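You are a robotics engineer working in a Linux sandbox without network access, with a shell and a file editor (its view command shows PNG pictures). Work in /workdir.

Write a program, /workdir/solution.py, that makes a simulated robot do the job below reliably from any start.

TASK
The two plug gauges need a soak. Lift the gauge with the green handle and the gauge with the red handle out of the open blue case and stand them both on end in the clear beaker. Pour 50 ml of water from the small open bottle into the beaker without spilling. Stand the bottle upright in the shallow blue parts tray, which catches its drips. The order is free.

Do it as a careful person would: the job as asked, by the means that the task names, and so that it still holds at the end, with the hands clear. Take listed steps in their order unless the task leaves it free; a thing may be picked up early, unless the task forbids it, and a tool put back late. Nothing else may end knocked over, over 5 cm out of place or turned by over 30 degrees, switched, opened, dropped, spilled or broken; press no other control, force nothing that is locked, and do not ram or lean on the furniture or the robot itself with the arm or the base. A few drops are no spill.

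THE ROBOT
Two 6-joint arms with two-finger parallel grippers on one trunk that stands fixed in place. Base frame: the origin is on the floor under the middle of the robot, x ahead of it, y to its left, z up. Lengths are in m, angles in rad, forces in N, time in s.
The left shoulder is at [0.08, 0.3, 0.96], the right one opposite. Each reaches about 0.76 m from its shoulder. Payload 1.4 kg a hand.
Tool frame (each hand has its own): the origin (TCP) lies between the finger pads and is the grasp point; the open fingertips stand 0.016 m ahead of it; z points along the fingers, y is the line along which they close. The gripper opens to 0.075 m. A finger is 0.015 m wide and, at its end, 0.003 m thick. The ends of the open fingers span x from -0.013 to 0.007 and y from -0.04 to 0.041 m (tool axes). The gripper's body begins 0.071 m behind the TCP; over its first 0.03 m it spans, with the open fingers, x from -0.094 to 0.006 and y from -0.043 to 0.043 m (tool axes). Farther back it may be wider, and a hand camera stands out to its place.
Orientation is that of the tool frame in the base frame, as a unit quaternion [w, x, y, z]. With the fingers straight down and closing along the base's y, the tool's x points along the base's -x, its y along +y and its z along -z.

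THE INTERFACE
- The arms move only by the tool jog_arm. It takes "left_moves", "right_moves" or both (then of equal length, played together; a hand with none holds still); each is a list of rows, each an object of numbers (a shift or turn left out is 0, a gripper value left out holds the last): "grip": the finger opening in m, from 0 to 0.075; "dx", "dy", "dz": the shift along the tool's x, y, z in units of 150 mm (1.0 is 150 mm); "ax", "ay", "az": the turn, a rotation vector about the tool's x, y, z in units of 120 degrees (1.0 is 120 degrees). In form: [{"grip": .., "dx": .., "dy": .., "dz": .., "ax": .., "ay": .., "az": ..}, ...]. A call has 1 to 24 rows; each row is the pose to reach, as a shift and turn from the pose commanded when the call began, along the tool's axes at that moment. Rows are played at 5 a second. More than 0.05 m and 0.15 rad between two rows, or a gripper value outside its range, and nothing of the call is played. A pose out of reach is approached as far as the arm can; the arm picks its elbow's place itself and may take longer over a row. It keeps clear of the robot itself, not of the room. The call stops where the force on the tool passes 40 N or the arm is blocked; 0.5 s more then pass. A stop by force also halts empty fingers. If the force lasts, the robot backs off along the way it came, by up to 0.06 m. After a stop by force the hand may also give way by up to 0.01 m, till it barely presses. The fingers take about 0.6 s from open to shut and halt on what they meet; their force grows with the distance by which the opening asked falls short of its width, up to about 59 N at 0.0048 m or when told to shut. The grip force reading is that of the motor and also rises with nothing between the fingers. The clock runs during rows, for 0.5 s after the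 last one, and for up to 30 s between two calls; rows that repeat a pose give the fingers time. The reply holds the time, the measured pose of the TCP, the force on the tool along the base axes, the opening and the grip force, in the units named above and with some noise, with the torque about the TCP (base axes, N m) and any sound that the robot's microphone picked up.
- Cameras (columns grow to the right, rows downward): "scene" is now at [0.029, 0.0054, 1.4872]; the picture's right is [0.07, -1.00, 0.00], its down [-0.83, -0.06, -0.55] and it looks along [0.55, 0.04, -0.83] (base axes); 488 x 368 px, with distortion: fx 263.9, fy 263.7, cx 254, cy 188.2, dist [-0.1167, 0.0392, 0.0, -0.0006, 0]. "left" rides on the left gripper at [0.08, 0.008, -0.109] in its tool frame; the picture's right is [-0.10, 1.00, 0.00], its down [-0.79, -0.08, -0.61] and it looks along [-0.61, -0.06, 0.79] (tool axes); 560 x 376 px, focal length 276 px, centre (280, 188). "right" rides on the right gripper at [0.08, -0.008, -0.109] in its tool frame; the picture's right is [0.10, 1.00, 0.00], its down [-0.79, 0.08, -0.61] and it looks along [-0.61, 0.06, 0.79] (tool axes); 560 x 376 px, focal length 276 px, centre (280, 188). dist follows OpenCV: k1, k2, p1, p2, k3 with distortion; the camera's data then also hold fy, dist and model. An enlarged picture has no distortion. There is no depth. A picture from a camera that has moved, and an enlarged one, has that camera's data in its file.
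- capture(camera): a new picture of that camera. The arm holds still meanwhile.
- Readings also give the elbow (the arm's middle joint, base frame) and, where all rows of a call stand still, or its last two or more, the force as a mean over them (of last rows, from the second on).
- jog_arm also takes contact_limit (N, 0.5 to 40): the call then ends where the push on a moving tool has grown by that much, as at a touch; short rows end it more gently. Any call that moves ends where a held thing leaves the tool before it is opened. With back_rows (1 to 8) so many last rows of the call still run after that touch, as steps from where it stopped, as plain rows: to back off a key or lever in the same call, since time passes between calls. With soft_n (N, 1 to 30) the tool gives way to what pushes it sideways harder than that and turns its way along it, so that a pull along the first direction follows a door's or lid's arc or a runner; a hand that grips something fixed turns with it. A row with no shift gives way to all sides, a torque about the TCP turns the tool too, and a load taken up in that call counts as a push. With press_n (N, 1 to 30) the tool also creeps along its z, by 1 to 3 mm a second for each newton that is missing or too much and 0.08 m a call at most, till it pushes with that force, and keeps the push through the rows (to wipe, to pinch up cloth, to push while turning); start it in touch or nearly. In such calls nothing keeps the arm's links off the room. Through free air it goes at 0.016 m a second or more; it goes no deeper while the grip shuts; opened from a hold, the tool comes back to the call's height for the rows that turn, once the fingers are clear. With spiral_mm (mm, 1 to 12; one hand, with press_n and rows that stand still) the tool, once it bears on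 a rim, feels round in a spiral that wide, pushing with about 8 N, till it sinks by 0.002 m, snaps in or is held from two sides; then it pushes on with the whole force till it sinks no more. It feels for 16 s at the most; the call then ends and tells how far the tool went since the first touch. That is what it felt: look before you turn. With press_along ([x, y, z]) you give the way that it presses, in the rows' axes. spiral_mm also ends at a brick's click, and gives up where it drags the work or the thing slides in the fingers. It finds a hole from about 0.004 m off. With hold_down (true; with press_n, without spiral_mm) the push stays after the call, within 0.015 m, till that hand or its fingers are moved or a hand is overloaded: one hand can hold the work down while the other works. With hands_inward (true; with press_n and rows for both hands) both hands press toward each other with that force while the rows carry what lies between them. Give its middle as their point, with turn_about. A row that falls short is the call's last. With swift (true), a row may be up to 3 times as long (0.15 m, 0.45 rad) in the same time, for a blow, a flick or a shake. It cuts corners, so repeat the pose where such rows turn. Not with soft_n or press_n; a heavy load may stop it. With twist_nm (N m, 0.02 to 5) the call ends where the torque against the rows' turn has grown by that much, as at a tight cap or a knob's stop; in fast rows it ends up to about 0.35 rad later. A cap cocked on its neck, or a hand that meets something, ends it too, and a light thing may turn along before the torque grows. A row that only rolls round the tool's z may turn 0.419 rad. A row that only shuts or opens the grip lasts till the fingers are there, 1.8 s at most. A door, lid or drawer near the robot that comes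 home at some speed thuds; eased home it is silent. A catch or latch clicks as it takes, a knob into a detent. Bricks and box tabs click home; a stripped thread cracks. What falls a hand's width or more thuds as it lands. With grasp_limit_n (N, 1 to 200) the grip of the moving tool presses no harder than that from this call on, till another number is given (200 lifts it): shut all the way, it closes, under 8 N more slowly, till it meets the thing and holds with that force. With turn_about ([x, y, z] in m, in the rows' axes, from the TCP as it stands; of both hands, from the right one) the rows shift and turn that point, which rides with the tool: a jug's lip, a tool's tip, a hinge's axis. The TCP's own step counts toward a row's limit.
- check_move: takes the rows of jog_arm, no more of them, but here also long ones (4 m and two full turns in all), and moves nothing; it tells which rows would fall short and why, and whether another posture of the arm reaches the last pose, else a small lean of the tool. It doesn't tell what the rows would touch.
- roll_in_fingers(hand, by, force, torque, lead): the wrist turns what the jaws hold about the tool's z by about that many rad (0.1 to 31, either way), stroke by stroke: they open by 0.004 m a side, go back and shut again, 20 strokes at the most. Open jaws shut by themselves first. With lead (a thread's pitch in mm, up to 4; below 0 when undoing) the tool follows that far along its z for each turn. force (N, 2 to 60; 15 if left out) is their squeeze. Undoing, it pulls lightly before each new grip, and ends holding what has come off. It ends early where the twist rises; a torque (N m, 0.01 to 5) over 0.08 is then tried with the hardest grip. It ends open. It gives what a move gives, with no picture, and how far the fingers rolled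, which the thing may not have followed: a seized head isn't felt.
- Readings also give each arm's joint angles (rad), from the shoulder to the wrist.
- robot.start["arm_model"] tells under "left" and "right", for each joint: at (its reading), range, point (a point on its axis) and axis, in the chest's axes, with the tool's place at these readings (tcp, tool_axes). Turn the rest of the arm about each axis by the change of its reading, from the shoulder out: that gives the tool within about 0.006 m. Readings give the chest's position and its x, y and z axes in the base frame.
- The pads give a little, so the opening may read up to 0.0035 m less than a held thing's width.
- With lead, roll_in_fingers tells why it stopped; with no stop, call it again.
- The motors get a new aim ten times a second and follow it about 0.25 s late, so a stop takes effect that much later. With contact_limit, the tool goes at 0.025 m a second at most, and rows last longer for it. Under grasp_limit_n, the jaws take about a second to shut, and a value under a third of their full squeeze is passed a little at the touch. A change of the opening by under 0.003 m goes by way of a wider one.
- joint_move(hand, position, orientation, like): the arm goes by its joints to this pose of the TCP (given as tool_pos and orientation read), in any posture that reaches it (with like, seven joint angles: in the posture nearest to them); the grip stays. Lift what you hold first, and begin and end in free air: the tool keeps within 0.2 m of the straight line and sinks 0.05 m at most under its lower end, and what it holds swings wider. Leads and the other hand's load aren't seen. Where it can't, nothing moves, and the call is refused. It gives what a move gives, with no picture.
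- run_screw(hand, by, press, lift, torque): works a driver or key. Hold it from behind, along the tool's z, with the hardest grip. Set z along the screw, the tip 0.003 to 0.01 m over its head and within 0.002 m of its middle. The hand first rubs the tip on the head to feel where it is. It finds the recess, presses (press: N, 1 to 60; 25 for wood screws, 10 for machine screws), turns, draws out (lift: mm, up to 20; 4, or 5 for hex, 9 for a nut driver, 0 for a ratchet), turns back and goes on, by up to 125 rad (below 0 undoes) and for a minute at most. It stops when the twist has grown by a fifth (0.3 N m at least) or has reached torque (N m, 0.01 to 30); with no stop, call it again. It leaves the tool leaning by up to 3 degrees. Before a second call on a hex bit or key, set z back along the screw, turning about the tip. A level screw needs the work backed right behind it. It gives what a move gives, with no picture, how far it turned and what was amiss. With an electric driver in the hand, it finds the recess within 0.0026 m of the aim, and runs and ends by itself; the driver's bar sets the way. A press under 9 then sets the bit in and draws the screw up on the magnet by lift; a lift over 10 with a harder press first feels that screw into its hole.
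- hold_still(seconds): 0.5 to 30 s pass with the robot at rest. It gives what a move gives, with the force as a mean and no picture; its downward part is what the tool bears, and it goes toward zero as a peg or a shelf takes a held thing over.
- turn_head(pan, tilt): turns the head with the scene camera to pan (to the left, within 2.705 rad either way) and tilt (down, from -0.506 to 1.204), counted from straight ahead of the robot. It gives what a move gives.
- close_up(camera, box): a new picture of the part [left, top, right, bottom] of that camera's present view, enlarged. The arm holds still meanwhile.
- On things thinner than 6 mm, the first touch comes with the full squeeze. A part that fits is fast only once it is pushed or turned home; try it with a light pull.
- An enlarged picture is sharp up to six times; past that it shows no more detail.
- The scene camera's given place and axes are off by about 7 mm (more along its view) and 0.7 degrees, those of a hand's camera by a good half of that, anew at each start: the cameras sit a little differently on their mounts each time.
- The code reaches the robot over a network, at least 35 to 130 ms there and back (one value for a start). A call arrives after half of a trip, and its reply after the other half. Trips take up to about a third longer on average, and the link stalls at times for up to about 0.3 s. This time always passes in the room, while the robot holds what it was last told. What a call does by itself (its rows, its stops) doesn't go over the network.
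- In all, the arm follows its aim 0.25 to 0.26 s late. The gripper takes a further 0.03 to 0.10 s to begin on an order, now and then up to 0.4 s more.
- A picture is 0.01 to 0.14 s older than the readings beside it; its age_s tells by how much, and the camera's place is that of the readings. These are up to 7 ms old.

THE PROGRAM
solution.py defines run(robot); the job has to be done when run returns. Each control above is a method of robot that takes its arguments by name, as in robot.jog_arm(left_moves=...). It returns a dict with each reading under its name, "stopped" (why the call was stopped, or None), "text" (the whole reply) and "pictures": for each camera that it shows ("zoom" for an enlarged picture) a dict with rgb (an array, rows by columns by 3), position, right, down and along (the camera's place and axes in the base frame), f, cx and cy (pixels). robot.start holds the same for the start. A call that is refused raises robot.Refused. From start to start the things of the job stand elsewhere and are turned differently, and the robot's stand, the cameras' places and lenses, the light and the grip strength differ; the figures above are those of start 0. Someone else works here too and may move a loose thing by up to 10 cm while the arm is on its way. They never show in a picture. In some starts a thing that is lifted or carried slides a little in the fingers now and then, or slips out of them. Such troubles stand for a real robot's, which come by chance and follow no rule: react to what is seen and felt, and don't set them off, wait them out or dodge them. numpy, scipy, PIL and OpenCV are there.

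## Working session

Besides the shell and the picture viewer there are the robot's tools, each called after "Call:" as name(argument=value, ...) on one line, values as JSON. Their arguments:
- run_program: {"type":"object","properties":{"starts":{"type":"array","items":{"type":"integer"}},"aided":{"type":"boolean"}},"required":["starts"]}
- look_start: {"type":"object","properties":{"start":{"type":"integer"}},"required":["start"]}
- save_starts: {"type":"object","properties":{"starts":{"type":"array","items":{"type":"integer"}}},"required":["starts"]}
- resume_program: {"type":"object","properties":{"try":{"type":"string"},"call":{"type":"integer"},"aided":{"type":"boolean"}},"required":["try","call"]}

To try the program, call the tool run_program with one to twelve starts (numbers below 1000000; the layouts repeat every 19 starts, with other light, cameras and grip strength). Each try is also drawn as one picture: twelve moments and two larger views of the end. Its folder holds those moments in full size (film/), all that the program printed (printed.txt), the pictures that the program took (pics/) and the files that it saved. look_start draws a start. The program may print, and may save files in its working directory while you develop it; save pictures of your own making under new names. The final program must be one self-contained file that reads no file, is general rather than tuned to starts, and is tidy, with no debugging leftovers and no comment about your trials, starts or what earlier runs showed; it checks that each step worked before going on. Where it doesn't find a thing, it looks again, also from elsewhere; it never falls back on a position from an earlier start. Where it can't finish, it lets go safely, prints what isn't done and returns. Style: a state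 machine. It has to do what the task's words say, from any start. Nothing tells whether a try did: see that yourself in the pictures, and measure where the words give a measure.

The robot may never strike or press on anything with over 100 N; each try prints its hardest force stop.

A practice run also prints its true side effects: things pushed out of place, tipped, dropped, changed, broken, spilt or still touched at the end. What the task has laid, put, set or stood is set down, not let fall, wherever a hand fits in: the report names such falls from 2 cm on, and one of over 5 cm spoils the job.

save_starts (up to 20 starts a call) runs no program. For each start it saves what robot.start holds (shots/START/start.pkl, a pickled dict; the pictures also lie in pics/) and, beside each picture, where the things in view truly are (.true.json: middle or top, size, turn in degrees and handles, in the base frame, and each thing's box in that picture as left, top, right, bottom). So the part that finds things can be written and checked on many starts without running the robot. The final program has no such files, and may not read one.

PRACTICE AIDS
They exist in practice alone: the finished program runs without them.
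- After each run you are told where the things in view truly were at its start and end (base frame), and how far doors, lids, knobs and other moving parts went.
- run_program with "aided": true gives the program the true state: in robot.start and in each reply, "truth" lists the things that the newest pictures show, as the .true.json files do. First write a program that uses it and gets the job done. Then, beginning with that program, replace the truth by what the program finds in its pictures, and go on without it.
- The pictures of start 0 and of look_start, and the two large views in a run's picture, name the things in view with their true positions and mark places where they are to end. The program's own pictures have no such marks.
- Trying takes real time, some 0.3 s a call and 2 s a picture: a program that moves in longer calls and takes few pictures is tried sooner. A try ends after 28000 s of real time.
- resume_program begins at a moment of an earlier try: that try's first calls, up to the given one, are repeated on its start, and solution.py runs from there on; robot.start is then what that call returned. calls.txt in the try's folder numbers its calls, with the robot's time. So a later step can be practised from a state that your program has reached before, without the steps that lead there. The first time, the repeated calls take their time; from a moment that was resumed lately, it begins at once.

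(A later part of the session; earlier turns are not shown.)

```bash
cd /workdir; cat src/p4_plan.py
```

```text
# ------------------------------------------------------------------------------------------------------------- plans

BOTTLE = np.concatenate([circle(radius, z, 12) for radius, z in
                         [(BOTTLE_RADIUS, z) for z in np.linspace(0, 0.1, 9)] + [(0.019, 0.112), (0.014, 0.123), (0.012, 0.14)]])
CARRY_Z, GAUGE_CARRY_Z, LYING_Z = BENCH_Z + 0.125, BENCH_Z + 0.072, BENCH_Z + HANDLE_FLATS / 2
HOVER, HIGH_HOVER, GRIP_HEIGHT = 0.035, 0.053, 0.083
BOTTLE_GAP, SEARCH_GAP, PICK_GAP, RELEASE_GAP = 0.047, 0.045, 0.029, 0.019
LEAST_BOTTLE_GAP, LEAST_HANDLE_GAP = 0.043, 0.0105  # below these the fingers are off the bottle's body, off a gauge's handle
LEAST_GAP = 0.006  # and below this they are empty
DROPS = np.arange(0.003, 0.018, 0.002)  # heights over the floor at which a gauge may be let go, if the fingers need room


class Layout:
    """Where the things stand on the bench; None for one that is not there."""

    def __init__(self):
        self.case = self.tray = self.bottle = self.beaker = None

    def obstacles(self, *without):
        found = Obstacles()
        if "bench" not in without:
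            found.add_box(standing((1.3, 0), z=BENCH_Z - 0.1), (2, 3, 0.2))
        edge = max([CONTROLS_Y] + [pose.p[1] + 0.08 for pose in vars(self).values() if pose is not None])
        found.add_box(standing((1.3, edge + 0.5)), (2, 1, 0.22))
        if self.case is not None:
            found.add_box(composed(self.case, CASE_LID), LID_SIZE)
            for middle, size in (*CASE_WALLS, CASE_CATCH):
                found.add_box(composed(self.case, Pose(np.array(middle), np.eye(3))), size)
        if self.tray is not None and "tray" not in without:
            found.add_box(shifted(self.tray, TRAY_SIZE[2] / 2 * UP), TRAY_SIZE)
        if self.bottle is not None and "bottle" not in without:
            found.add_cylinder(self.bottle.p, BOTTLE_RADIUS, BOTTLE_HEIGHT)
        if self.beaker is not None and "beaker" not in without:
            found.add_cylinder(self.beaker.p, BEAKER_RADIUS + 0.002, BEAKER_HEIGHT)
        return found

    def marks(self):
        """For each thing, points round a part that shows it well, and by how many pixels it may shift unheeded."""
        parts = {"case": (corners(CASE_SIZE, CASE_BOX), 3), "tray": (TRAY, 2), "beaker": (circle(0.032), 0),
                 "bottle": (np.r_[circle(0.028, 0.045), circle(0.028, 0.095)], 2)}
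        return {name: (placed(parts[name][0], pose), parts[name][1]) for name, pose in vars(self).items() if pose is not None}

    def bottle_in_tray(self):
        room = np.array(TRAY_SIZE[:2]) / 2 - BOTTLE_RADIUS
        return self.bottle is not None and (np.abs(relative(self.bottle.p, self.tray)[:2]) < room).all()

    def support_z(self, point):
        """The height of what a thing at this place lies on."""
        for thing, size, floor in ((self.case, CASE_SIZE, CASE_FLOOR), (self.tray, TRAY_SIZE, TRAY_FLOOR)):
            if thing is not None and (np.abs(relative(point, thing)[:2]) < np.array(size[:2]) / 2).all():
                return BENCH_Z + floor
        return BENCH_Z


def least_room(obstacles, body, *poses):
    return obstacles.clearance(np.concatenate([placed(body, pose) for pose in poses]))


def best_reachable(arm, options, worth=0.01):
    """The best plan of options (score, poses, plan), where ample reach is `worth` so much; None if none is in reach."""
    best, best_score = None, -math.inf
    for score, poses, plan in sorted(options, key=lambda option: -option[0]):
        if score <= best_score:
            break
        ease = arm.ease(*poses)
        if ease > 0.05 and score - worth * (1 - ease) > best_score:
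            best, best_score = plan, score - worth * (1 - ease)
    return best


def sight_room(eye, target, points):
    """How far a body stays from a line of sight; negative if it is in the way."""
    across = (points - eye) @ turn_between(UP, target - eye)[:, :2]
    return -cv2.pointPolygonTest(cv2.convexHull(1000 * across.astype(np.float32)), (0, 0), True) / 1000


def plan_bottle_grip(arm, layout):
    """Poses to see the bottle from above, to see it from close by, and to grip it."""
    obstacles, body, options = layout.obstacles("bottle"), gripper_points(WIDE_OPEN), []
    for pitch, swing in itertools.product((20, 24, 28, 33, 38), range(-70, 71, 10)):
        heading = arm.bearing(layout.bottle.p) + swing
        R, back = pointing(heading, pitch), -level(heading)
        grip = Pose(layout.bottle.p + GRIP_HEIGHT * UP - 0.002 * R[:, 2], R)
        near = shifted(grip, 0.06 * back + 0.012 * UP)
        high = Pose(grip.p + 0.11 * back + 0.12 * UP, pointing(heading, pitch + 22))
        room = least_room(obstacles, body, near, shifted(grip, 0.03 * back), grip)
        if room > 0.004:
            score = min(room, 0.022) - 1e-4 * abs(swing) - 9e-4 * pitch
            options.append((score, (high, near, grip, shifted(grip, 0.14 * UP)), (high, near, grip)))
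    return best_reachable(arm, options)


def upright_axes(axis, heading):
    """Tool axes along a heading in which a direction of the tool frame points up."""
    R = pointing(heading, 30)
    return turn_between(R @ axis, UP) @ R


def bottle_at(held, foot, heading):
    R = upright_axes(held.R[:, 2], heading)
    return Pose(foot - R @ held.p, R)


def plan_bottle_stand(arm, layout, held, place, eye):
    """The heading to set the bottle down with, so that the hand hides little of the place."""
    obstacles, body, options = layout.obstacles(), gripper_points(WIDE_OPEN), []
    for heading in arm.bearing(place) + np.arange(-70, 71, 10):
        down = bottle_at(held, place, heading)
        high, away = shifted(down, (CARRY_Z - place[2]) * UP), shifted(down, 0.02 * UP - 0.055 * level(heading))
        room = least_room(obstacles, body, down, away)
        if room > 0.002:
            score = min(room, 0.02) + 0.1 * min(sight_room(eye, place, placed(body, high)), 0.06) - 2e-5 * abs(heading + 20)
            options.append((score, (high, down, away), heading))
    return best_reachable(arm, options)


class PourPath:
    """Tool poses that tip the bottle toward a heading while its lip comes over the beaker."""

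    TILTS = np.array([0, 20, 40, 55, 70, 80, 90, 105])
    BACKS = np.array([0.09, 0.066, 0.04, 0.02, 0, -0.003, -0.003, -0.003])  # how far the lip is short of the middle
    PULLS = np.array([0.04, 0.028, 0.016, 0.008, 0, 0, 0, 0])  # and how far it is nearer to the robot, to spare reach

    def __init__(self, held, beaker, toward, skew):
        self.held, self.beaker, self.toward, self.skew = held, beaker, toward, skew
        self.body = np.r_[gripper_points(BOTTLE_GAP), placed(BOTTLE, held)]
        self.lifts = []
        for tilt in self.TILTS:
            points = placed(self.body, self.at(tilt, 0)) - beaker.p
            over = np.hypot(*points[:, :2].T) < BEAKER_RADIUS + (0.014 if tilt > 55 else 0.028)
            clear = BEAKER_HEIGHT - points[over, 2].min(initial=1) + (0.012 if tilt > 55 else 0.025)
            self.lifts.append(max(clear, (CARRY_Z - BENCH_Z + BOTTLE_HEIGHT - BEAKER_HEIGHT) * (1 - tilt / 90)))

    def at(self, tilt, lift=None):
        lift = np.interp(tilt, self.TILTS, self.lifts) if lift is None else lift
        upright, way = upright_axes(self.held.R[:, 2], self.toward + self.skew), level(self.toward)
        lip = placed(BOTTLE_HEIGHT * UP, self.held) + MOUTH_RADIUS * way @ upright
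        R = turn_about(level(self.toward + 90), tilt) @ upright
        short = np.interp(tilt, self.TILTS, self.BACKS) * way + np.interp(tilt, self.TILTS, self.PULLS) * level(0)
        return Pose(self.beaker.p + (BEAKER_HEIGHT + lift) * UP - short - R @ lip, R)

    def holding(self, held):
        return PourPath(held, self.beaker, self.toward, self.skew)

    def stream_room(self):
        """How far the fingers stay from the falling water."""
        pose = self.at(90)
        lip = placed(BOTTLE_HEIGHT * UP, composed(pose, self.held)) - MOUTH_RADIUS * UP
        points = placed(gripper_points(BOTTLE_GAP), pose)
        below = points[points[:, 2] < lip[2] + 0.002]
        return min((sight_room(top, top - UP, below) for top in (lip, lip + 0.02 * level(self.toward)) if len(below)), default=1)

    def between(self, first, last):
        return [self.at(tilt) for tilt in np.linspace(first, last, 2 + int(abs(last - first) / 4))[1:]]


def plan_pour(arm, layout, held, eye):
    """A way to pour that keeps clear of things and lets the head camera see the beaker's foot, if need be from higher up."""
    obstacles, options = layout.obstacles("beaker"), []
    for toward, skew in itertools.product(range(-150, -69, 5), (30, 38, 45, 49, 53, 57, 61, 70)):
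        for rise in (0, 0.01, 0.02):
            path = PourPath(held, shifted(layout.beaker, rise * UP), toward, skew)
            poses = [path.at(tilt) for tilt in (0, 20, 40, 55, 80, 97)]
            room, q = least_room(obstacles, path.body, *poses), arm.kinematics.solve(path.at(90))
            if room < 0.01 or q is None:
                break
            parts = arm.limbs(q) + [placed(path.body, pose) for pose in poses[-2:]]
            sight = min(sight_room(eye, layout.beaker.p + 0.025 * level(0), part) for part in parts)
            score = min(room, 0.03) + np.interp(sight, (-0.1, 0, 0.01), (-0.5, 0, 0.02)) + 3 * min(path.stream_room(), 0.02)
            options.append((score - 0.3 * np.interp(90, path.TILTS, path.lifts) - 1.8 * rise, poses, path))
            if sight > 0:
                break
    return best_reachable(arm, options, 0.025)


def plan_foot_look(arm, layout, path, tilt):
    """A pose near one of a pour path, in which the bottle does not hide the beaker's foot from the hand's camera."""
    start, obstacles, options = path.at(tilt), layout.obstacles(), []
    for aside, back in itertools.product((0, 0.015, 0.03, 0.045), (0, 0.02, 0.04)):
        pose = shifted(start, aside * (level(path.toward + 90) + 0.3 * UP) - back * level(path.toward))
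        sight = sight_room(placed(HAND_CAMERA, pose), layout.beaker.p, placed(BOTTLE, composed(pose, path.held)))
        if least_room(obstacles, path.body, pose) > 0.025:
            options.append((min(sight, 0.028) - 0.1 * (aside + back), [pose], pose))
    return best_reachable(arm, options, 0.005) or start


# How a lying gauge is gripped: where along it, with which arguments of `over_gauge`, and how far beside its middle.
Style = namedtuple("Style", "place slant lean side offset", defaults=[0])
# The way in: the heights from which the hand has its first and its last look, and the gap with which it then goes down.
Pick = namedtuple("Pick", "style first last gap")


def over_gauge(heading, slant, lean, side):
    """Tool axes for a lying gauge: the fingers slant toward its steel end, and side 1 has the camera at that end."""
    along = level(heading)
    R = pointing(heading, 90 - slant) @ turn_about(UP, 180 * (side > 0))
    return turn_about(along, lean) @ R


def gauge_grip(gauge, style):
    """The pose in which the fingertips stand beside a lying gauge, level with the underside of its handle."""
    place, slant, lean, side, offset = style
    R = over_gauge(heading_of(gauge.R[:, 0]), slant, lean, side)
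    return Pose(placed([place, offset, 0], gauge) - HANDLE_FLATS / 2 * UP - R @ FINGERTIP, R)


def end_styles(slant):
    return [Style(0.0025 - HANDLE_LENGTH / 2, slant, lean, 1) for lean in (0, -8, 8, -15, 15)]


MIDDLE_STYLES = [Style(*style) for style in
                 itertools.product((0.005, 0.02, -0.012), (0, -12, 12, -26, 26), (0, -9, 9, -18, 18), (1, -1))]
# Gaps and offsets, the roomiest first. With the largest offsets a finger lands on the gauge and rakes it from a wall.
STRADDLES = [(PICK_GAP, 0), (0.023, 0), (PICK_GAP, 0.004), (PICK_GAP, -0.004), (0.019, 0)]
RAKES = [(PICK_GAP, side * offset) for offset in (0.007, 0.01, 0.013) for side in (1, -1)]


def blurred_gripper(gap):
    """The gripper's points, drawn out along the gauge: in that direction the hand's camera is least sure."""
    points = gripper_points(gap, 9)
    return points + np.outer(np.interp(points[:, 0], (-0.003, FINGER_BACK), (-0.004, 0.004)), [1, 0, 0])


def plan_pick(arm, layout, gauge, styles, neighbour=None, least=0.004, missed=()):
    """The way to a lying gauge that is likeliest to work, of those that leave the fingers `least` room from other things.

    Each style that has missed the gauge makes the plan warier, and less ready to grip in the same place again.
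    """
    obstacles, options, wariness = layout.obstacles("bench"), [], 0.0007 * min(len(missed), 4)
    if neighbour is not None:
        obstacles.add_box(Pose(placed(GAUGE.mean(axis=0), neighbour), neighbour.R), np.ptp(GAUGE, axis=0))
    bodies, tips = {gap: blurred_gripper(gap) for gap, _ in STRADDLES}, blurred_gripper(SEARCH_GAP)
    tips = tips[tips[:, 2] > -0.01]
    for style in styles:
        ways, repeats = [], sum((style.place, style.side) == (other.place, other.side) for other in missed)
        cost = 1.5e-4 * abs(style.lean) + 7e-5 * abs(style.slant) - 0.1 * min(style.place, 0) + 0.002 * repeats
        for gap, offset in STRADDLES + RAKES * (least < 0):
            grip, play = gauge_grip(gauge, style._replace(offset=offset)), gap / 2 - HANDLE_RADIUS - abs(offset)
            low_room = least_room(obstacles, tips, shifted(grip, HOVER * UP))
            first, last = (HOVER if low_room > needed else HIGH_HOVER for needed in (0.025, 0.006))
            room = min(least_room(obstacles, tips, shifted(grip, last * UP)),
                       least_room(obstacles, bodies[gap], shifted(grip, 2 * max(-play, 0) * UP)))
            odds = ndtr((room - wariness) / 0.002) * (0.4 + 0.6 * ndtr(play / 0.002))
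            score = 0.02 * odds + 0.3 * min(room, 0.012) + 0.3 * min(room, play) - 0.1 * last - cost
            if room > least:
                ways.append((score, (shifted(grip, first * UP), grip), Pick(style._replace(offset=offset), first, last, gap)))
            if room > 0.008:
                break
        options += sorted(ways, key=lambda way: way[0])[-1:]
    return best_reachable(arm, options)


def plan_turning_places(arm, layout, view, slant):
    """Poses on plain, free bench in which a gauge can be gripped by the end of its handle.

    The best come first: midway between the bench's edges, and far enough from the lid for the hand to turn.
    """
    shade = view.shade(1.0)
    rough = np.hypot(*np.gradient(shade))
    light = np.median(view.sample(shade, circle(0.06) + layout.beaker.p))
    obstacles, spots, places = layout.obstacles("bench"), [], []
    for x, y in itertools.product(np.arange(0.36, 0.65, 0.02), np.arange(-0.48, 0.0, 0.02)):
        patch = np.concatenate([circle(radius, BENCH_Z, 24) for radius in (0.01, 0.025, 0.04, 0.055)]) + [x, y, 0]
        plain = np.sort(view.sample(rough, patch))[-4] < 0.07 and view.sample(shade, patch).min() > light - 0.7
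        if plain and view.shows(patch).all() and obstacles.clearance(patch + 0.01 * UP) > 0.02:
            spots.append((x, y))
    for x, y in spots:
        cramped = max(0.15 - obstacles.clearance(np.array([[x, y, BENCH_Z + 0.14]])), 0)
        cost = abs(x - np.median(spots, axis=0)[0]) + 0.4 * abs(y + 0.28) + 3 * cramped
        places += [(cost + 1e-3 * heading, standing((x, y), heading, LYING_Z)) for heading in (70, 85, 100)]
    places.sort(key=lambda place: place[0])
    for styles in (end_styles(slant)[:1], end_styles(slant)[1:]):
        yield from (gauge for _, gauge in places if plan_pick(arm, layout, gauge, styles))


def plan_gauge_lay(arm, layout, view, held, next_slant, carry_z):
    """The tool pose that lays the held gauge on the best turning place within reach."""
    slant, side = np.clip(math.degrees(math.asin(held.R[2, 0])), -12, 34), held.R[0, 0]
    obstacles, body = layout.obstacles("bench"), gripper_points(PICK_GAP)
    for needed in (0.025, 0.012):
        for place in plan_turning_places(arm, layout, view, next_slant):
            options = []
            for lean in (0, -8, 8, -16):
                R = over_gauge(heading_of(place.R[:, 0]), slant, lean, side)
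                down = Pose(place.p - R @ held.p, R)
                poses = Pose(standing(down.p, z=carry_z).p, R), down
                if least_room(obstacles, body, *poses) > needed:
                    options.append((-5e-4 * abs(lean), poses, down))
            down = best_reachable(arm, options)
            if down is not None:
                return down
    return None


def plan_above(arm, layout, pose):
    """A reachable pose higher up from which the arm can go straight to a pose."""
    obstacles, body, options = layout.obstacles(), gripper_points(SEARCH_GAP), []
    for lift, tip in itertools.product((0.1, 0.07, 0.04), (0, 10, 20, 30)):
        high = Pose(pose.p + lift * UP, turn_about(level(arm.bearing(pose.p) - 90), tip) @ pose.R)
        if least_room(obstacles, body, high) > 0.015:
            options.append((lift - 0.002 * tip, (high, pose), high))
    return best_reachable(arm, options) or pose


def room_in_beaker(points):
    """The least distance from the wall, for sets of points that are meant to be in or over the beaker."""
    inside = BEAKER_BORE - np.hypot(points[..., 0], points[..., 1])
    return np.maximum(inside, 3 * (points[..., 2] - BEAKER_HEIGHT)).min(axis=-1)


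def room_from_gauge(gauge, points):
    x, y, z = np.moveaxis(relative(points, gauge), -1, 0)
    across = np.hypot(y, z) - np.where(x < HANDLE_LENGTH / 2, HANDLE_RADIUS, STEEL_RADIUS)
    return depth_out(np.stack([across, -HANDLE_LENGTH / 2 - x], axis=-1)).min(axis=-1)


def foot_at(held, place, R):
    """The tool pose that brings the held gauge's steel end to a place."""
    return Pose(place - R @ placed(GAUGE_FOOT, held), R)


def plan_watch(arm, layout, eye, tried):
    """A pose, away from those tried, from which a free hand sees the beaker's mouth and does not hide it from the head."""
    mouth, obstacles, body, options = layout.beaker.p + BEAKER_HEIGHT * UP, layout.obstacles(), gripper_points(WIDE_OPEN), []
    for swing, pitch, steeper in itertools.product(range(40, 81, 8), (18, 24, 31), (16, 24, 32)):
        heading = heading_of(mouth - eye) - swing
        camera, R = mouth - 0.37 * pointing(heading, pitch)[:, 2], pointing(heading, pitch + steeper)
        pose = Pose(camera - R @ HAND_CAMERA, R)
        q = arm.kinematics.solve(pose)
        if q is not None and least_room(obstacles, body, pose) > 0.04:
            sights = [sight_room(eye, mouth + 0.04 * UP, part) for part in (*arm.limbs(q), placed(body, pose))]
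            sights.append(0.03 + sight_room(camera, mouth, placed(BOTTLE, layout.bottle)))
            score = min(*sights, 0.055) + 1e-3 * min(swing, 66) + 5e-4 * pitch + 4e-4 * steeper
            options.append((score - 0.012 * sum(np.linalg.norm(pose.p - place) < 0.035 for place in tried), [pose], pose))
    return best_reachable(arm, options)


# Tool poses with the gauge over the beaker, with its steel inside, and on the rest of its way down.
Stand = namedtuple("Stand", "score high middle way_down")


def plan_gauge_stand(arm, layout, held, standing_gauges, eye, reserve):
    """How to lower the held gauge upright into the beaker, in the head's sight and with reach in reserve.

    The first gauge goes to the far side, which leaves room for the second.
    """
    beaker, obstacles, body, options = layout.beaker.p, layout.obstacles("beaker"), gripper_points(RELEASE_GAP), []
    fingers = body[(body[:, 2] > -0.04) & (body[:, 0] > 0.006) | (body[:, 2] > 0.003)]
    inner = np.r_[fingers, fingers - [0, 0, 0.0024], placed(GAUGE, held)] - placed(GAUGE_FOOT, held)
    spots = np.array(list(itertools.product(np.arange(-0.015, 0.02, 0.002), np.arange(-0.015, 0.016, 0.003), DROPS)))
    bearing, palm = arm.bearing(beaker), body[(body[:, 2] < -0.045) & (body[:, 0] < 0.01)]
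    for swing, lean in itertools.product((0, 12, 25, 40), (0, 3, -3, -6, -10)):
        heading = max(bearing - 10, heading_of(beaker - eye) + 30) + swing
        R, flatter, half_flatter = (turn_about(level(heading + 90), lean - less) @ upright_axes(-held.R[:, 0], heading)
                                    for less in (0, 12, 5))
        feet = spots @ turn_about(UP, heading).T + BEAKER_FLOOR * UP
        points = feet[:, None] + np.r_[inner @ R.T, circle(STEEL_RADIUS, -0.008, 6)]
        room = np.min([room_in_beaker(points), *(room_from_gauge(other, beaker + points) for other in standing_gauges)], axis=0)
        scores = np.interp(room, (-0.03, 0.004, 0.0075, 0.03), (-0.06, 0.008, 0.0115, 0.014))
        scores -= np.interp(spots[:, 2], (0.003, 0.007, 0.011, 0.017), (0, 0.0015, 0.0045, 0.016)) + 0.001 * abs(lean)
        scores -= 0 if standing_gauges else 1.2 * np.hypot(spots[:, 0] - 0.019, spots[:, 1])
        best = np.argmax(scores)
        spot = beaker + feet[best]
        down = foot_at(held, spot, R)
        around = least_room(obstacles, body, down)
        if room[best] < 0.001 or around < 0.004:
            continue
        way_down = [shifted(down, height * UP) for height in (0.026, 0.014, 0.006, 0)]
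        for cost, over, within in ((0, R, R), (0.0002, flatter, R), (0.0005, flatter, half_flatter)):
            high, middle = (foot_at(held, standing(spot, z=BENCH_Z + BEAKER_HEIGHT + height).p, axes)
                            for height, axes in ((0.028, over), (-0.022, within)))
            sight = sight_room(eye, placed(GAUGE_JOINT, composed(middle, held)), placed(palm, middle))
            score = scores[best] + 0.4 * min(around, 0.016) - 2e-5 * abs(swing - 12) - cost
            score += np.interp(sight, (-0.01, 0, 0.006), (-0.012, -0.0015, 0))
            score += 0.0015 * (abs(heading - heading_of(arm.goal.R[:, 2])) < 5)
            reached = [shifted(pose, reserve * level(bearing)) for pose in (way_down[0], middle, high)]
            options.append((score, reached, Stand(score, high, middle, way_down)))
    return best_reachable(arm, options, 0.003)


def plan_slant(arm, layout, standing_gauges, eye):
    """The slant of the fingers to a gauge with which it is best stood in the beaker; more slant clears the rim better."""
    def score(slant):
        gauge = standing((0, 0), z=LYING_Z)
        held = seen_from(gauge_grip(gauge, end_styles(slant)[0]), gauge)
        plan = plan_gauge_stand(arm, layout, held, standing_gauges, eye, 0.012)
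        return -1 if plan is None else plan.score + 1e-4 * slant
    return max((22, 26, 30, 34), key=score)
```

```bash
cd /workdir; cat src/p1_core.py
```

```text
"""Soak two plug gauges: pour 50 ml into the beaker, stand the bottle in the tray, stand the gauges in the beaker.

The left hand works the bottle and the right hand the gauges. The head camera finds things roughly and reads the
water level; each hand's own camera guides that hand, because the arms are soft and their readings are a little off.
Lengths are in m; angles are in rad, except headings, pitches and slants, which are in degrees.
"""
import itertools
import math
from collections import Counter, namedtuple

import cv2
import numpy as np
from scipy import ndimage
from scipy.optimize import least_squares
from scipy.spatial.transform import Rotation
from scipy.special import ndtr

# Sizes of the workplace and its things.
BENCH_Z = 0.88
BEAKER_RADIUS, BEAKER_BORE, BEAKER_HEIGHT, BEAKER_FLOOR = 0.036, 0.033, 0.095, 0.003
BOTTLE_RADIUS, BOTTLE_HEIGHT, MOUTH_RADIUS = 0.0245, 0.14, 0.011
TRAY_SIZE, TRAY_FLOOR = (0.15, 0.11, 0.018), 0.004
CASE_SIZE, CASE_WALL, CASE_FLOOR, LID_OPEN = (0.13, 0.164, 0.028), 0.005, 0.0035, 105
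LID_SIZE, LABEL_SPAN = (0.012, 0.164, 0.132), (0.051, 0.090)
FOOT_RING, RIM = (0.0219, 0.0265, 0.001), (0.0337, 0.0354, 0.094)  # inner radius, outer radius, height
SPOUT_LENGTH, SPOUT_ARC = 0.0035, 29
CASE_WALLS = [((x, 0, 0.014), (CASE_WALL, 0.164, 0.028)) for x in (-0.0625, 0.0625)]
CASE_WALLS += [((0, y, 0.014), (0.13, CASE_WALL, 0.028)) for y in (-0.0795, 0.0795)]
CASE_CATCH = (-0.072, 0.02, 0.023), (0.02, 0.02, 0.046)  # middle and size, like the walls
WATER_INDEX, DEPTH_PER_ML = 1.333, 0.0158 / 50  # the depth is that of the water at the beaker's 50 ml mark
WORK_AREA, GAUGE_AREA = ((0.28, 0.74), (-0.5, 0.55)), ((0.28, 0.74), (-0.8, 0.55))
CONTROLS_Y = 0.49  # the belt's controls stand on the bench somewhere left of this
GAUGE_LENGTH, HANDLE_LENGTH, HANDLE_FLATS, HANDLE_RADIUS, STEEL_RADIUS = 0.08, 0.054, 0.013, 0.0072, 0.005

# The gripper in its tool frame: rows of (z, x of the finger's slanted edge, finger thickness).
FINGER = np.array([(0.016, -0.003, 0.003), (0.004, -0.014, 0.005), (-0.0085, -0.0255, 0.007), (-0.029, -0.046, 0.012),
                   (-0.041, -0.060, 0.016), (-0.047, -0.077, 0.018), (-0.053, -0.094, 0.020), (-0.095, -0.094, 0.022)])
FINGERTIP, FINGER_BACK, TIP_ROUNDING = np.array([FINGER[0, 1], 0, FINGER[0, 0]]), 0.0065, 0.0045
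HAND_CAMERA = np.array([0.08, 0.0, -0.109])
WIDE_OPEN = 0.075
UP = np.array([0.0, 0.0, 1.0])


class Setback(Exception):
    """A step did not work out."""


# A picture that makes no sense may also end a step with a numerical error.
MISHAPS = (Setback, ArithmeticError, LookupError, ValueError, cv2.error)


# ---------------------------------------------------------------------------------------------------------- geometry

Pose = namedtuple("Pose", "p R")
ORIGIN = NO_ERROR = Pose(np.zeros(3), np.eye(3))


def unit(v):
    return np.asarray(v, float) / np.linalg.norm(v)


def turn(vector):
    return cv2.Rodrigues(np.asarray(vector, float))[0]


def turn_vector(matrix):
    return Rotation.from_matrix(matrix).as_rotvec()


def turn_about(axis, degrees):
    return turn(unit(axis) * math.radians(degrees))


def turn_between(a, b):
    """The least rotation that takes direction a to direction b."""
    axis = np.cross(unit(a), unit(b))
    return turn(axis / max(np.linalg.norm(axis), 1e-9) * math.atan2(np.linalg.norm(axis), unit(a) @ unit(b)))


def level(degrees):
    """The level unit vector of a heading."""
    return np.array([math.cos(math.radians(degrees)), math.sin(math.radians(degrees)), 0.0])


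def heading_of(v):
    return math.degrees(math.atan2(v[1], v[0]))


def flat_distance(a, b):
    return math.hypot(a[0] - b[0], a[1] - b[1])


def pointing(heading, pitch):
    """Tool axes with the fingers along a heading, pitched down, and the hand camera underneath."""
    side = level(heading + 90)
    z = turn_about(side, pitch) @ level(heading)
    return np.column_stack([np.cross(side, z), side, z])


def shifted(pose, shift):
    return Pose(pose.p + shift, pose.R)


def placed(points, pose):
    return np.asarray(points) @ pose.R.T + pose.p


def relative(points, pose):
    return (np.asarray(points) - pose.p) @ pose.R


def composed(frame, pose):
    return Pose(placed(pose.p, frame), frame.R @ pose.R)


def seen_from(frame, pose):
    return Pose(relative(pose.p, frame), frame.R.T @ pose.R)


def angle_between(a, b):
    return math.degrees(math.acos(np.clip(unit(a) @ unit(b), -1, 1)))


def circle(radius, z=0.0, count=36):
    a = np.linspace(0, 2 * math.pi, count, endpoint=False)
    return np.column_stack([radius * np.cos(a), radius * np.sin(a), np.full(count, z)])


def gripper_points(gap, across=3):
    """Points on the fingers, the body, the wrist and the hand camera, in the tool frame."""
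    points = []
    for z in np.linspace(FINGER[0, 0], FINGER[-1, 0], 24):
        edge, thick = (np.interp(-z, -FINGER[:, 0], FINGER[:, k]) for k in (1, 2))
        points += itertools.product(np.linspace(FINGER_BACK, edge, 5), np.linspace(-1, 1, across) * (gap / 2 + thick), [z])
    points += itertools.product(np.linspace(FINGER_BACK, -0.094, 5), (-0.043, 0.043), (-0.071, -0.101))
    for z in np.linspace(-0.1, -0.2, 5):
        points += list(circle(0.034, z, 10) + [-0.044, 0, 0])
    points += itertools.product((0.03, 0.055, 0.08, 0.108), (-0.022, 0.022), (-0.105, -0.135))
    return np.array(points)


def depth_out(beyond):
    """The distance from a body, negative inside it, given how far a point lies beyond each of its square faces."""
    return np.linalg.norm(np.maximum(beyond, 0), axis=-1) + np.minimum(beyond.max(axis=-1), 0)


class Obstacles:
    """Upright cylinders and boxes that a hand has to keep clear of."""

    def __init__(self):
        self.cylinders, self.boxes = [], []

    def add_cylinder(self, foot, radius, height):
        self.cylinders.append((foot, radius, height))

    def add_box(self, pose, size):
        self.boxes.append((pose, np.array(size) / 2))

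    def distances(self, points):
        """The distance of each point from the nearest obstacle, negative inside one."""
        beyond = [np.stack([np.linalg.norm((points - foot)[..., :2], axis=-1) - radius, points[..., 2] - foot[2] - height], -1)
                  for foot, radius, height in self.cylinders]
        beyond += [np.abs(relative(points, pose)) - half for pose, half in self.boxes]
        return np.min([depth_out(d) for d in beyond], axis=0)

    def clearance(self, points):
        return self.distances(points).min()


# -------------------------------------------------------------------------------------------------------------- arms

JOINTS = [0, 1, 3, 4, 5, 6]


class Kinematics:
    """Forward and inverse kinematics of one arm, from the robot's own arm model."""

    MARGIN = np.array([0.05, 0.05, 0.2, 0.05, 0.1, 0.05])
    AMPLE = np.array([0.15, 0.15, 0.85, 0.15, 0.3, 0.15])
    EXACT = 2e-4

    def __init__(self, model, chest):
        self.zero = np.array(model["at"])[JOINTS]
        self.axes = np.array([unit(model["axis"][j]) for j in JOINTS])
        self.points = np.array(model["point"])[JOINTS] + chest
        self.low, self.high = np.array(model["range"])[JOINTS].T
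        self.tool = Pose(np.array(model["tcp"]) + chest, Rotation.from_matrix(np.array(model["tool_axes"]).T).as_matrix())

    def chain(self, q):
        R, t, axes, points = np.eye(3), np.zeros(3), [], []
        for axis, point, angle in zip(self.axes, self.points, q - self.zero):
            axes.append(R @ axis)
            points.append(R @ point + t)
            step = turn(axis * angle)
            t, R = t + R @ (point - step @ point), R @ step
        return Pose(R @ self.tool.p + t, R @ self.tool.R), np.array(axes), np.array(points)

    def pose(self, q):
        return self.chain(q)[0]

    def descend(self, goal, q):
        """From a posture toward a pose. Returns how far the pose is still missed, and the posture."""
        low, high, best = self.low + self.MARGIN, self.high - self.MARGIN, (math.inf, q)
        for _ in range(40):
            pose, axes, points = self.chain(q)
            error = np.r_[goal.p - pose.p, 0.2 * cv2.Rodrigues(goal.R @ pose.R.T)[0].ravel()]
            miss, last = np.linalg.norm(error), best[0]
            best = (miss, q) if miss < last else best
            if miss < self.EXACT or abs(miss - last) < 1e-5:
                break
            jacobian = np.r_[np.cross(axes, pose.p - points).T, 0.2 * axes.T]
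            for _ in range(2):
                step = jacobian.T @ np.linalg.solve(jacobian @ jacobian.T + (1e-5 + 0.02 * miss) * np.eye(6), error)
                jacobian[:, ((q <= low) & (step < 0)) | ((q >= high) & (step > 0))] = 0
            q = np.clip(q + step / max(1, np.abs(step).max() / 0.5), low, high)
        return best

    def steer(self, point, q):
        """A posture changed in its shoulder and elbow alone, so that the tool comes to a point."""
        for _ in range(4):
            pose, axes, points = self.chain(q)
            jacobian = np.cross(axes, pose.p - points).T * [1, 1, 1, 0, 0, 0]
            step = jacobian.T @ np.linalg.solve(jacobian @ jacobian.T + 1e-4 * np.eye(3), point - pose.p)
            q = np.clip(q + step, self.low + self.MARGIN, self.high - self.MARGIN)
        return q

    def solve(self, goal, near=None, within=EXACT):
        """Joint angles for a pose, continuing from `near` if given; None if it is out of reach."""
        seeds = [near] if near is not None else [np.array([0, 0.4, 1.6, 0.5, 1.57, roll]) for roll in (0, 1.5, -1.5)]
        return next((q for miss, q in (self.descend(goal, seed) for seed in seeds) if miss < within), None)

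    def ease(self, *poses):
        """How far the joints stay from their ends over some neighbouring poses: 1 is ample, below 0 is out of reach."""
        q, least = None, 1.0
        for pose in poses:
            q = self.solve(pose, q)
            if q is None:
                return -1.0
            least = min(least, *(np.minimum(q - self.low, self.high - q) - self.MARGIN) / (self.AMPLE - self.MARGIN))
        return least


class Link:
    """The robot, with its newest readings."""

    def __init__(self, robot):
        self.robot, self.readings = robot, robot.start

    def call(self, name, **arguments):
        try:
            reply = getattr(self.robot, name)(**arguments)
        except self.robot.Refused as refusal:
            raise Setback(f"{name} was refused: {refusal}") from refusal
        if "left_tool_pos" in reply:
            self.readings = reply
        return reply

    def wait(self, seconds):
        self.call("hold_still", seconds=seconds)


class Arm:
    """One arm. It keeps track of the commanded pose and leads each soft joint by its friction and its load."""

    FRICTION = np.array([0.003, 0.010, 0.010, 0.008, 0.006, 0.004])
    MOST_TRIM = 0.045
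    RAISE = np.array([0, -1.0, -0.5, 0.3, 0, 0])

    def __init__(self, link, side):
        self.link, self.side = link, side
        self.kinematics = Kinematics(link.robot.start["arm_model"][side], np.array(link.robot.start["chest position"]))
        self.base = self.kinematics.points[0]
        self.camera = Camera(link, side, self)
        self.error = NO_ERROR
        self.resume()

    def resume(self):
        """Take up from where the arm stands."""
        self.aim, self.goal_q = self.read_pose, self.q
        self.trim, self.way = np.zeros(6), np.zeros(6)

    def reading(self, name):
        return self.link.readings[f"{self.side}_{name}"]

    def corrected(self, pose):
        """Where the tool truly is at a reading, as far as `error` is known."""
        return Pose(pose.p + self.error.p, self.error.R @ pose.R)

    def as_read(self, pose):
        return Pose(pose.p - self.error.p, self.error.R.T @ pose.R)

    @property
    def read_pose(self):
        w, x, y, z = self.reading("orientation")
        return Pose(np.array(self.reading("tool_pos")), Rotation.from_quat([x, y, z, w]).as_matrix())

    @property
    def pose(self):
        return self.corrected(self.read_pose)

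    @property
    def goal(self):
        return self.corrected(self.kinematics.pose(self.goal_q))

    @property
    def q(self):
        return np.array(self.reading("joint angles"))[JOINTS]

    @property
    def gap(self):
        return self.reading("finger_gap")

    def bearing(self, point):
        return heading_of(point - self.base)

    def ease(self, *poses):
        return self.kinematics.ease(*map(self.as_read, poses))

    def limbs(self, q):
        """Points round the upper arm and round the forearm in a posture."""
        shoulder, elbow, wrist = self.kinematics.chain(q)[2][1:4]
        return [np.concatenate([end + circle(radius, 0, 12) @ turn_between(UP, b - a).T for end in (a, b)])
                for a, b, radius in ((shoulder, elbow, 0.05), (elbow, wrist, 0.04))]

    def learn_error(self, point, way, true_point, true_way):
        """Correct the readings, by which a point and a direction that are tied to the tool seem to be elsewhere."""
        swing, tool = turn_between(way, true_way), self.pose.p
        self.error = Pose(self.error.p + true_point + swing @ (tool - point) - tool, swing @ self.error.R)

    def play(self, postures, grip=None):
        """Send joint postures as rows, one row each."""
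        kin = self.kinematics
        for first in range(0, len(postures), 24):
            rows = []
            for q in postures[first:first + 24]:
                self.way = np.clip(self.way + (q - self.goal_q) / 0.003, -1, 1)
                self.goal_q = q
                aim = kin.pose(np.clip(q + self.FRICTION * self.way + self.trim, kin.low + 0.02, kin.high - 0.02))
                move = np.r_[relative(aim.p, self.aim) / 0.15, turn_vector(self.aim.R.T @ aim.R) / math.radians(120)]
                rows.append(dict(zip(("dx", "dy", "dz", "ax", "ay", "az"), move.tolist())))
                if grip is not None:
                    rows[-1]["grip"] = grip
            try:
                reply = self.link.call("jog_arm", **{f"{self.side}_moves": rows})
                if reply["stopped"] or "out of reach" in reply["text"]:
                    raise Setback(f"the {self.side} arm stopped short: {reply['stopped'] or 'out of reach'}")
            except Setback:
                self.resume()
                raise
            self.aim = aim

    def move(self, *poses, step=0.025, swing=0.08, grip=None):
        """Go through the poses in straight lines, by at most `step` and `swing` a row."""
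        start, q, postures = self.goal, self.goal_q, []
        for end in poses:
            rotation = turn_vector(start.R.T @ end.R)
            count = math.ceil(max(np.linalg.norm(end.p - start.p) / step, np.linalg.norm(rotation) / swing, 1))
            for part in np.arange(1, count + 1) / count:
                pose = Pose(start.p + (end.p - start.p) * part, start.R @ turn(rotation * part))
                q = self.kinematics.solve(self.as_read(pose), q, within=0.01)
                if q is None:
                    raise Setback(f"a pose is out of the {self.side} arm's reach")
                postures.append(q)
            start = end
        self.play(postures, grip)

    def arcs(self, end):
        """Ever higher swings by the joints to a posture."""
        kin, share = self.kinematics, np.linspace(0, 1, 120)
        for height in (0, 0.1, 0.2, 0.35, 0.5):
            way = self.goal_q + np.outer(share, end - self.goal_q) + np.outer(np.sin(math.pi * share), height * self.RAISE)
            yield np.clip(way, kin.low + kin.MARGIN, kin.high - kin.MARGIN)

    def low_ways(self, end, turn_first):
        """Ever higher ways to a posture on which the tool keeps over the straight line and turns at one end of it."""
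        kin, share = self.kinematics, np.linspace(0, 1, 120)
        start, goal = kin.pose(self.goal_q).p, kin.pose(end).p
        shift, twist = ((0.6, 1), (0, 0.7)) if turn_first else ((0, 0.35), (0.3, 1))
        swing = self.goal_q + np.outer(np.interp(share, twist, (0, 1)), end - self.goal_q)
        for slope, hump in ((1, 0), (0.85, 0), (0.7, 0.012), (0.6, 0.025), (0.4, 0.04)):
            climb = (0, slope) if goal[2] > start[2] else (1 - slope, 1)
            points = np.column_stack([np.interp(share, *axis) for axis in zip((shift, shift, climb), zip(start, goal))])
            points[:, 2] += np.interp(share, (0, 0.08, 0.85, 1), (0, hump, hump, 0))
            yield [kin.steer(point, q) for point, q in zip(points, swing)]

    def route(self, goal, obstacles, gap, load=(), turn_first=False):
        """Postures that lead to a pose, as high as the obstacles call for. A load goes slowly, low and straight if it can."""
        kin = self.kinematics
        end = kin.solve(self.as_read(goal))
        if end is None:
            raise Setback(f"a pose is out of the {self.side} arm's reach")
        body, tried = np.array([*gripper_points(gap), *load]), []
        ways, step, leeway = self.arcs(end), 0.03, 0
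        if len(load):
            ways, step, leeway = itertools.chain(self.low_ways(end, turn_first), ways), 0.02, 0.012
        for way in ways:
            poses = [kin.pose(q) for q in (*way[::4], end)]
            room = np.array([obstacles.clearance(placed(body, pose) + leeway * UP) for pose in poses])
            wanted = [room[k] + 0.15 * np.linalg.norm([pose.p - poses[k].p for pose in poses], axis=1) for k in (0, -1)]
            tried.append(((room - np.min(wanted, axis=0).clip(max=0.035)).min(), way))
            if tried[-1][0] > -0.004:
                break
        way = max(tried, key=lambda option: option[0])[1]
        poses = [kin.pose(q) for q in way]
        rows = np.cumsum([0] + [max(np.linalg.norm(b.p - a.p) / step, np.linalg.norm(turn_vector(a.R.T @ b.R)) / 0.1)
                                for a, b in zip(poses, poses[1:])])
        return [way[min(np.searchsorted(rows, row), len(way) - 1)]
                for row in np.linspace(0, rows[-1], math.ceil(rows[-1]) + 2)[1:]]

    def travel(self, goal, obstacles, grip=None):
        self.play(self.route(goal, obstacles, max(self.gap, grip or 0)), grip)

    def rise(self, z):
        """Go straight up to a height, or as far as the arm reaches."""
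        start = self.goal
        for lift in np.arange(z - start.p[2], 0.005, -0.02):
            if self.kinematics.solve(self.as_read(shifted(start, lift * UP)), self.goal_q) is not None:
                return self.move(shifted(start, lift * UP))

    def settle(self, within=0.002):
        """Trim the joints till the tool stands at its goal. Only for use in free air."""
        for _ in range(3):
            goal, pose = self.goal, self.pose
            if np.linalg.norm(goal.p - pose.p) < within and np.linalg.norm(turn_vector(goal.R.T @ pose.R)) < 8 * within:
                return
            short = self.goal_q - self.q
            short[np.abs(short) < 0.002] = 0
            self.trim = np.clip(self.trim + short, -self.MOST_TRIM, self.MOST_TRIM)
            self.way = np.where(short == 0, self.way, np.sign(short))
            self.play([self.goal_q])

    def creep(self, *poses):
        """Go slowly through the poses; each leg makes up for the lag that the leg before it ended with."""
        for pose in poses:
            self.move(shifted(pose, np.clip(self.goal.p - self.pose.p, -0.015, 0.015)), step=0.005)

    def sink_to(self, z, step=0.002):
        """Go straight down to a height in steps so small that the tool hardly passes it."""
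        for _ in range(math.ceil((self.pose.p[2] - z) / step) + 1):
            if self.pose.p[2] > z + step / 2:
                self.move(shifted(self.goal, -step * UP))

    def lower_till_touch(self, depth, step=0.003):
        """Feel down by at most `depth`; the tool has touched where it stops following. Returns whether it has."""
        heights, lag = [self.pose.p[2]] * 2, self.pose.p[2] - self.goal.p[2]
        for _ in range(math.ceil(depth / step)):
            self.move(shifted(self.goal, -step * UP), step=step)
            heights.append(self.pose.p[2])
            behind = heights[-1] - self.goal.p[2] - lag
            if behind > 0.014 or behind > 0.0065 and heights[-3] - heights[-1] < 0.7 * step:
                return True
        return False

    def set_gap(self, gap):
        self.link.call("jog_arm", **{f"{self.side}_moves": [{"grip": gap}]})

    def squeeze(self, force):
        self.link.call("jog_arm", **{f"{self.side}_moves": [{"grip": 0}] * 3}, grasp_limit_n=force)
```

```bash
cd /workdir; cat src/dev.py; ls runs/046_start134; grep -n -i "sight\|error" runs/046_start134/log.txt | head -30
```

```text
# ---- development only
import pickle, time, traceback, functools
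np.set_printoptions(precision=4,suppress=True,linewidth=200)
SHOTS=[]; TR={}; LOG=open('log.txt','w'); JOB=[None]
mm=lambda v:np.round(np.array(v,float)*1000,1)
def note(*a): print(f'[{len(SHOTS)} {JOB[0].link.readings["t"]:.0f}s]',*a,file=LOG,flush=True)
_call=Link.call
def call(self,name,**k):
    r=_call(self,name,**k)
    for t in r.get('truth',[]): TR[t['name']]=t
    if name in('capture','close_up'):
        pic=dict(list(r['pictures'].values())[0]); pic['rgb']=cv2.imencode('.png',pic['rgb'][...,::-1])[1].tobytes()
        j=JOB[0]; arm={'left':j.left,'right':j.right}.get(k['camera'])
        SHOTS.append(dict(tag=STATE[0],cam=k['camera'],zoom=name=='close_up',pic=pic,truth={t['name']:t for t in r.get('truth',[])},read={a:b for a,b in self.readings.items() if a not in('pictures','truth','text','arm_model')},
            rerr=tuple(j.right.error),misfit=arm and arm.camera.misfit.copy(),error=arm and tuple(arm.error),hb=j.held_bottle and tuple(j.held_bottle),hg=j.held_gauge and tuple(j.held_gauge),ml=j.ml,colour=j.colour,lay={a:b and tuple(b) for a,b in vars(j.layout).items()}))
    elif 'sound' in r['text'].lower() and name!='x':
        note('SOUND',[l for l in r['text'].split('\n') if 'sound' in l.lower()])
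    return r
Link.call=call
STATE=['']
def wrap(owner,name,after):
    f=getattr(owner,name) if owner else globals()[name]
    @functools.wraps(f)
    def g(*a,**k):
        r=f(*a,**k)
        try:
            t=after(r,*a,**k)
            if t is not None: note(name,t)
        except Exception as e: note(name,'note failed',repr(e))
        return r
    setattr(owner,name,g) if owner else globals().__setitem__(name,g)
def state(name):
    f=getattr(Job,name)
    def g(self):
        STATE[0]=name; note('==',name,self.task)
        try: return f(self)
        except Setback as e: note('SETBACK',e); raise
    setattr(Job,name,g)
for n in 'get_ready survey recover finish grip_bottle tip_bottle pour right_bottle stand_bottle put_bottle_back post_watch carry_gauge aim_gauge grip_anew seek_gauge grip_gauge lay_gauge stand_gauge'.split(): state(n)
def hp(R): return f"{heading_of(R[:,2]):.0f}/{-math.degrees(math.asin(R[2,2])):.0f}"
def tc(n): return np.array(TR[n]['centre']) if n in TR else np.full(3,np.nan)
def scene_off(): return np.r_[(JOB[0].layout.beaker.p-axis())[:2],0]
def axis(): return tc('sample beaker')-0.002*level(TR['sample beaker']['yaw']+180) if 'sample beaker' in TR else np.full(3,np.nan)
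def tr(n): t=TR.get(n); return t and f"true tilt {t['tilt']} z {t['foot_top_z']} at {mm(tc(n)-axis())[:2]}"
wrap(None,'fit_fingertips',lambda r,v,gap,tool:f'{r and mm(relative(r.p,tool))}')
wrap(None,'fit_rim',lambda r,*a:f'{r.pose.p[:2]} {r.share:.2f}' if r.share<0.6 else None)
wrap(None,'fit_standing_bottle',lambda r,*a:f'{r.pose.p[:2]} {r.share:.2f}' if r.share<0.55 else None)
wrap(None,'fit_near_bottle',lambda r,v,g,w:f'{r and mm(placed(.07*UP,r)-placed(.07*UP,g))} {r and r.R[:,2]}')
wrap(None,'fit_held_bottle',lambda r,v,g,sl:f'{mm((placed(.07*UP,r.pose)-placed(.07*UP,g))@JOB[0].left.pose.R)} {angle_between(r.pose.R[:,2],g.R[:,2]):.1f}deg {r.share:.2f} est-true {mm(placed(.07*UP,r.pose)-tc("small water bottle")-scene_off())} tilt {angle_between(r.pose.R[:,2],UP):.1f} {tr("small water bottle")}')
wrap(None,'fit_near_foot',lambda r,v,g:f'{r.share:.2f} el {90-angle_between(v.pose.p-g.p,g.R[:,2]):.0f}')
wrap(None,'fit_near_rim',lambda r,v,g:f'{r.share:.2f} el {90-angle_between(v.pose.p-placed(RIM[2]*UP,r.pose),r.pose.R[:,2]):.0f} rim off {mm(placed(RIM[2]*UP,r.pose)-placed(RIM[2]*UP,g))}')
wrap(None,'plan_watch',lambda r,*a:r and hp(r.R))
SH=[]
wrap(None,'spot_held_gauge',lambda r,*a:SH.append(round(r.share,2)))
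wrap(None,'cross_sights',lambda r,*a:f'shares {SH[-2:]} discord {mm(r[2])} lean {np.degrees(r[1][:2]).round(1)}')
wrap(Job,'sight_gauge',lambda r,j,w:f'{hp(j.right.pose.R)} by {mm(r)} error {mm(j.right.error.p)} {np.degrees(turn_vector(j.right.error.R)).round(1)} est-true {held_err(j.right)}')
wrap(Arm,'creep',lambda r,a,*p:f'off {mm(a.pose.p-p[-1].p)} lag {mm(a.pose.p-a.goal.p)} elbow {a.q[2]:.2f}')
def held_err(a):
    j=JOB[0]
    if a is j.right and j.held_gauge: return mm(placed([.013,0,0],composed(a.pose,j.held_gauge))-tc(j.colour+" plug gauge")-scene_off())
wrap(Arm,'learn_error',lambda r,a,*x:None if a.side=='right' else f'{mm(a.error.p)} {np.degrees(turn_vector(a.error.R)).round(1)} scene off {mm(scene_off())}')
wrap(None,'fit_foot_ring',lambda r,v,g:f'{mm(r.pose.p-JOB[0].layout.beaker.p)[:2]} {r.share:.2f} ml before {JOB[0].ml:.1f}'+(f' tilt {angle_between(composed(JOB[0].left.pose,JOB[0].held_bottle).R[:,2],UP):.1f}' if JOB[0].held_bottle else ''))
wrap(None,'plan_pour',lambda r,*a:r and f'{r.toward} {r.skew} {mm(r.lifts)} stream {mm(r.stream_room())}')
wrap(None,'plan_bottle_grip',lambda r,*a:r and hp(r[2].R))
def stand_note(r,a,lay,h,st,*x):
    if STATE[0]=='seek_gauge': return
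    if r is None: return 'None'
    d=r.way_down[-1]; P=placed(np.r_[gripper_points(.019)[gripper_points(.019)[:,2]>-.06],placed(GAUGE,h)],d)
    return f'{hp(d.R)} {hp(r.middle.R)[-3:]} {hp(r.high.R)[-3:]} score {mm(r.score)} room {mm(room_in_beaker(P-lay.beaker.p))} {[float(mm(room_from_gauge(o,P))) for o in st]} foot {mm((placed(GAUGE_FOOT,composed(d,h))-lay.beaker.p)@turn_about(UP,heading_of(d.R[:,2])))} lean {angle_between(d.R@h.R[:,0],-UP):.0f}'
wrap(None,'plan_gauge_stand',stand_note)
wrap(None,'plan_slant',lambda r,*a:r)
wrap(None,'plan_pick',lambda r,*a:r and STATE[0]=='grip_gauge' and f'{tuple(r.style)} {r[1:]}' or None)
wrap(None,'likeness',lambda r,*a:f'{r:.2f}' if r<0.75 else None)
wrap(None,'find_resting_gauge',lambda r,v,c,lay,m:r and f'{c} in case {mm(relative(r.p,lay.case))} {heading_of(r.R[:,0]):.0f} pitch {pitch_of(r):.0f} est-true {mm(placed([.013,0,0],r)-tc(c+" plug gauge")-scene_off())}' or 'None')
wrap(None,'fit_near_gauge',lambda r,v,c,g,w:f'{r and mm(r.p-g.p)} {r and round(heading_of(r.R[:,0]),1)}')
wrap(None,'fit_held_gauge',lambda r,v,c,g:f'{mm((r.pose.p-g.p)@g.R)} {angle_between(r.pose.R[:,0],g.R[:,0]):.1f}deg {r.share:.2f} end {mm(relative(placed([-.027,0,0],r.pose),JOB[0].right.pose))} slant {math.degrees(math.asin(r.pose.R[:,0]@JOB[0].right.pose.R[:,2])):.0f} est-true {mm(placed([.013,0,0],r.pose)-tc(c+" plug gauge")-scene_off())} lean {angle_between(r.pose.R[:,0],-UP):.0f} {tr(c+" plug gauge")}')
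wrap(None,'find_standing_gauge',lambda r,v,c,b,f,l:r and f'{c} foot {mm(placed(GAUGE_FOOT,r)-b.p)} top {mm(placed([-.027,0,0],r)-b.p)} lean {angle_between(r.R[:,0],-UP):.0f} est-true {mm(placed([.013,0,0],r)-tc(c+" plug gauge")-scene_off())} {tr(c+" plug gauge")}')
ZS=[]
_play=Arm.play
def play(self,*a,**k):
    _play(self,*a,**k); ZS.append(self.pose.p[2])
Arm.play=play
_ltt=Arm.lower_till_touch
def ltt(self,*a,**k):
    ZS[:]=[self.pose.p[2]]; lag=self.pose.p[2]-self.goal.p[2]; r=_ltt(self,*a,**k)
    note('lower_till_touch',f'{r} at {self.pose.p} lag {mm(lag)} pressing {mm(self.pose.p-self.goal.p)} steps {mm(-np.diff(ZS))}'); return r
Arm.lower_till_touch=ltt
wrap(Arm,'set_gap',lambda r,a,*x,**k:f'{a.side} {a.gap} short {mm(a.pose.p-a.goal.p)} beaker {axis()[:2]}')
wrap(Arm,'squeeze',lambda r,a,*x,**k:f'{a.side} {a.gap} short {mm(a.pose.p-a.goal.p)}')
wrap(Job,'inspect_beaker',lambda r,j:f'ml {j.ml:.1f} '+' '.join(f'{n} {p and p.p[:2].round(3)}' for n,p in vars(j.layout).items()))
def run(robot):
    j=JOB[0]=Job(robot)
    for t in robot.start.get('truth',[]): TR[t['name']]=t
    try:
        DEV(j); j.run()
    except Exception: traceback.print_exc(file=LOG); print('CRASH'); 
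    finally: pickle.dump(SHOTS,open('shots.pkl','wb')); LOG.flush()
def DEV(j): pass
calls.txt
film
film.png
pics
printed.txt
solution.pygrep: runs/046_start134/log.txt: No such file or directory
```

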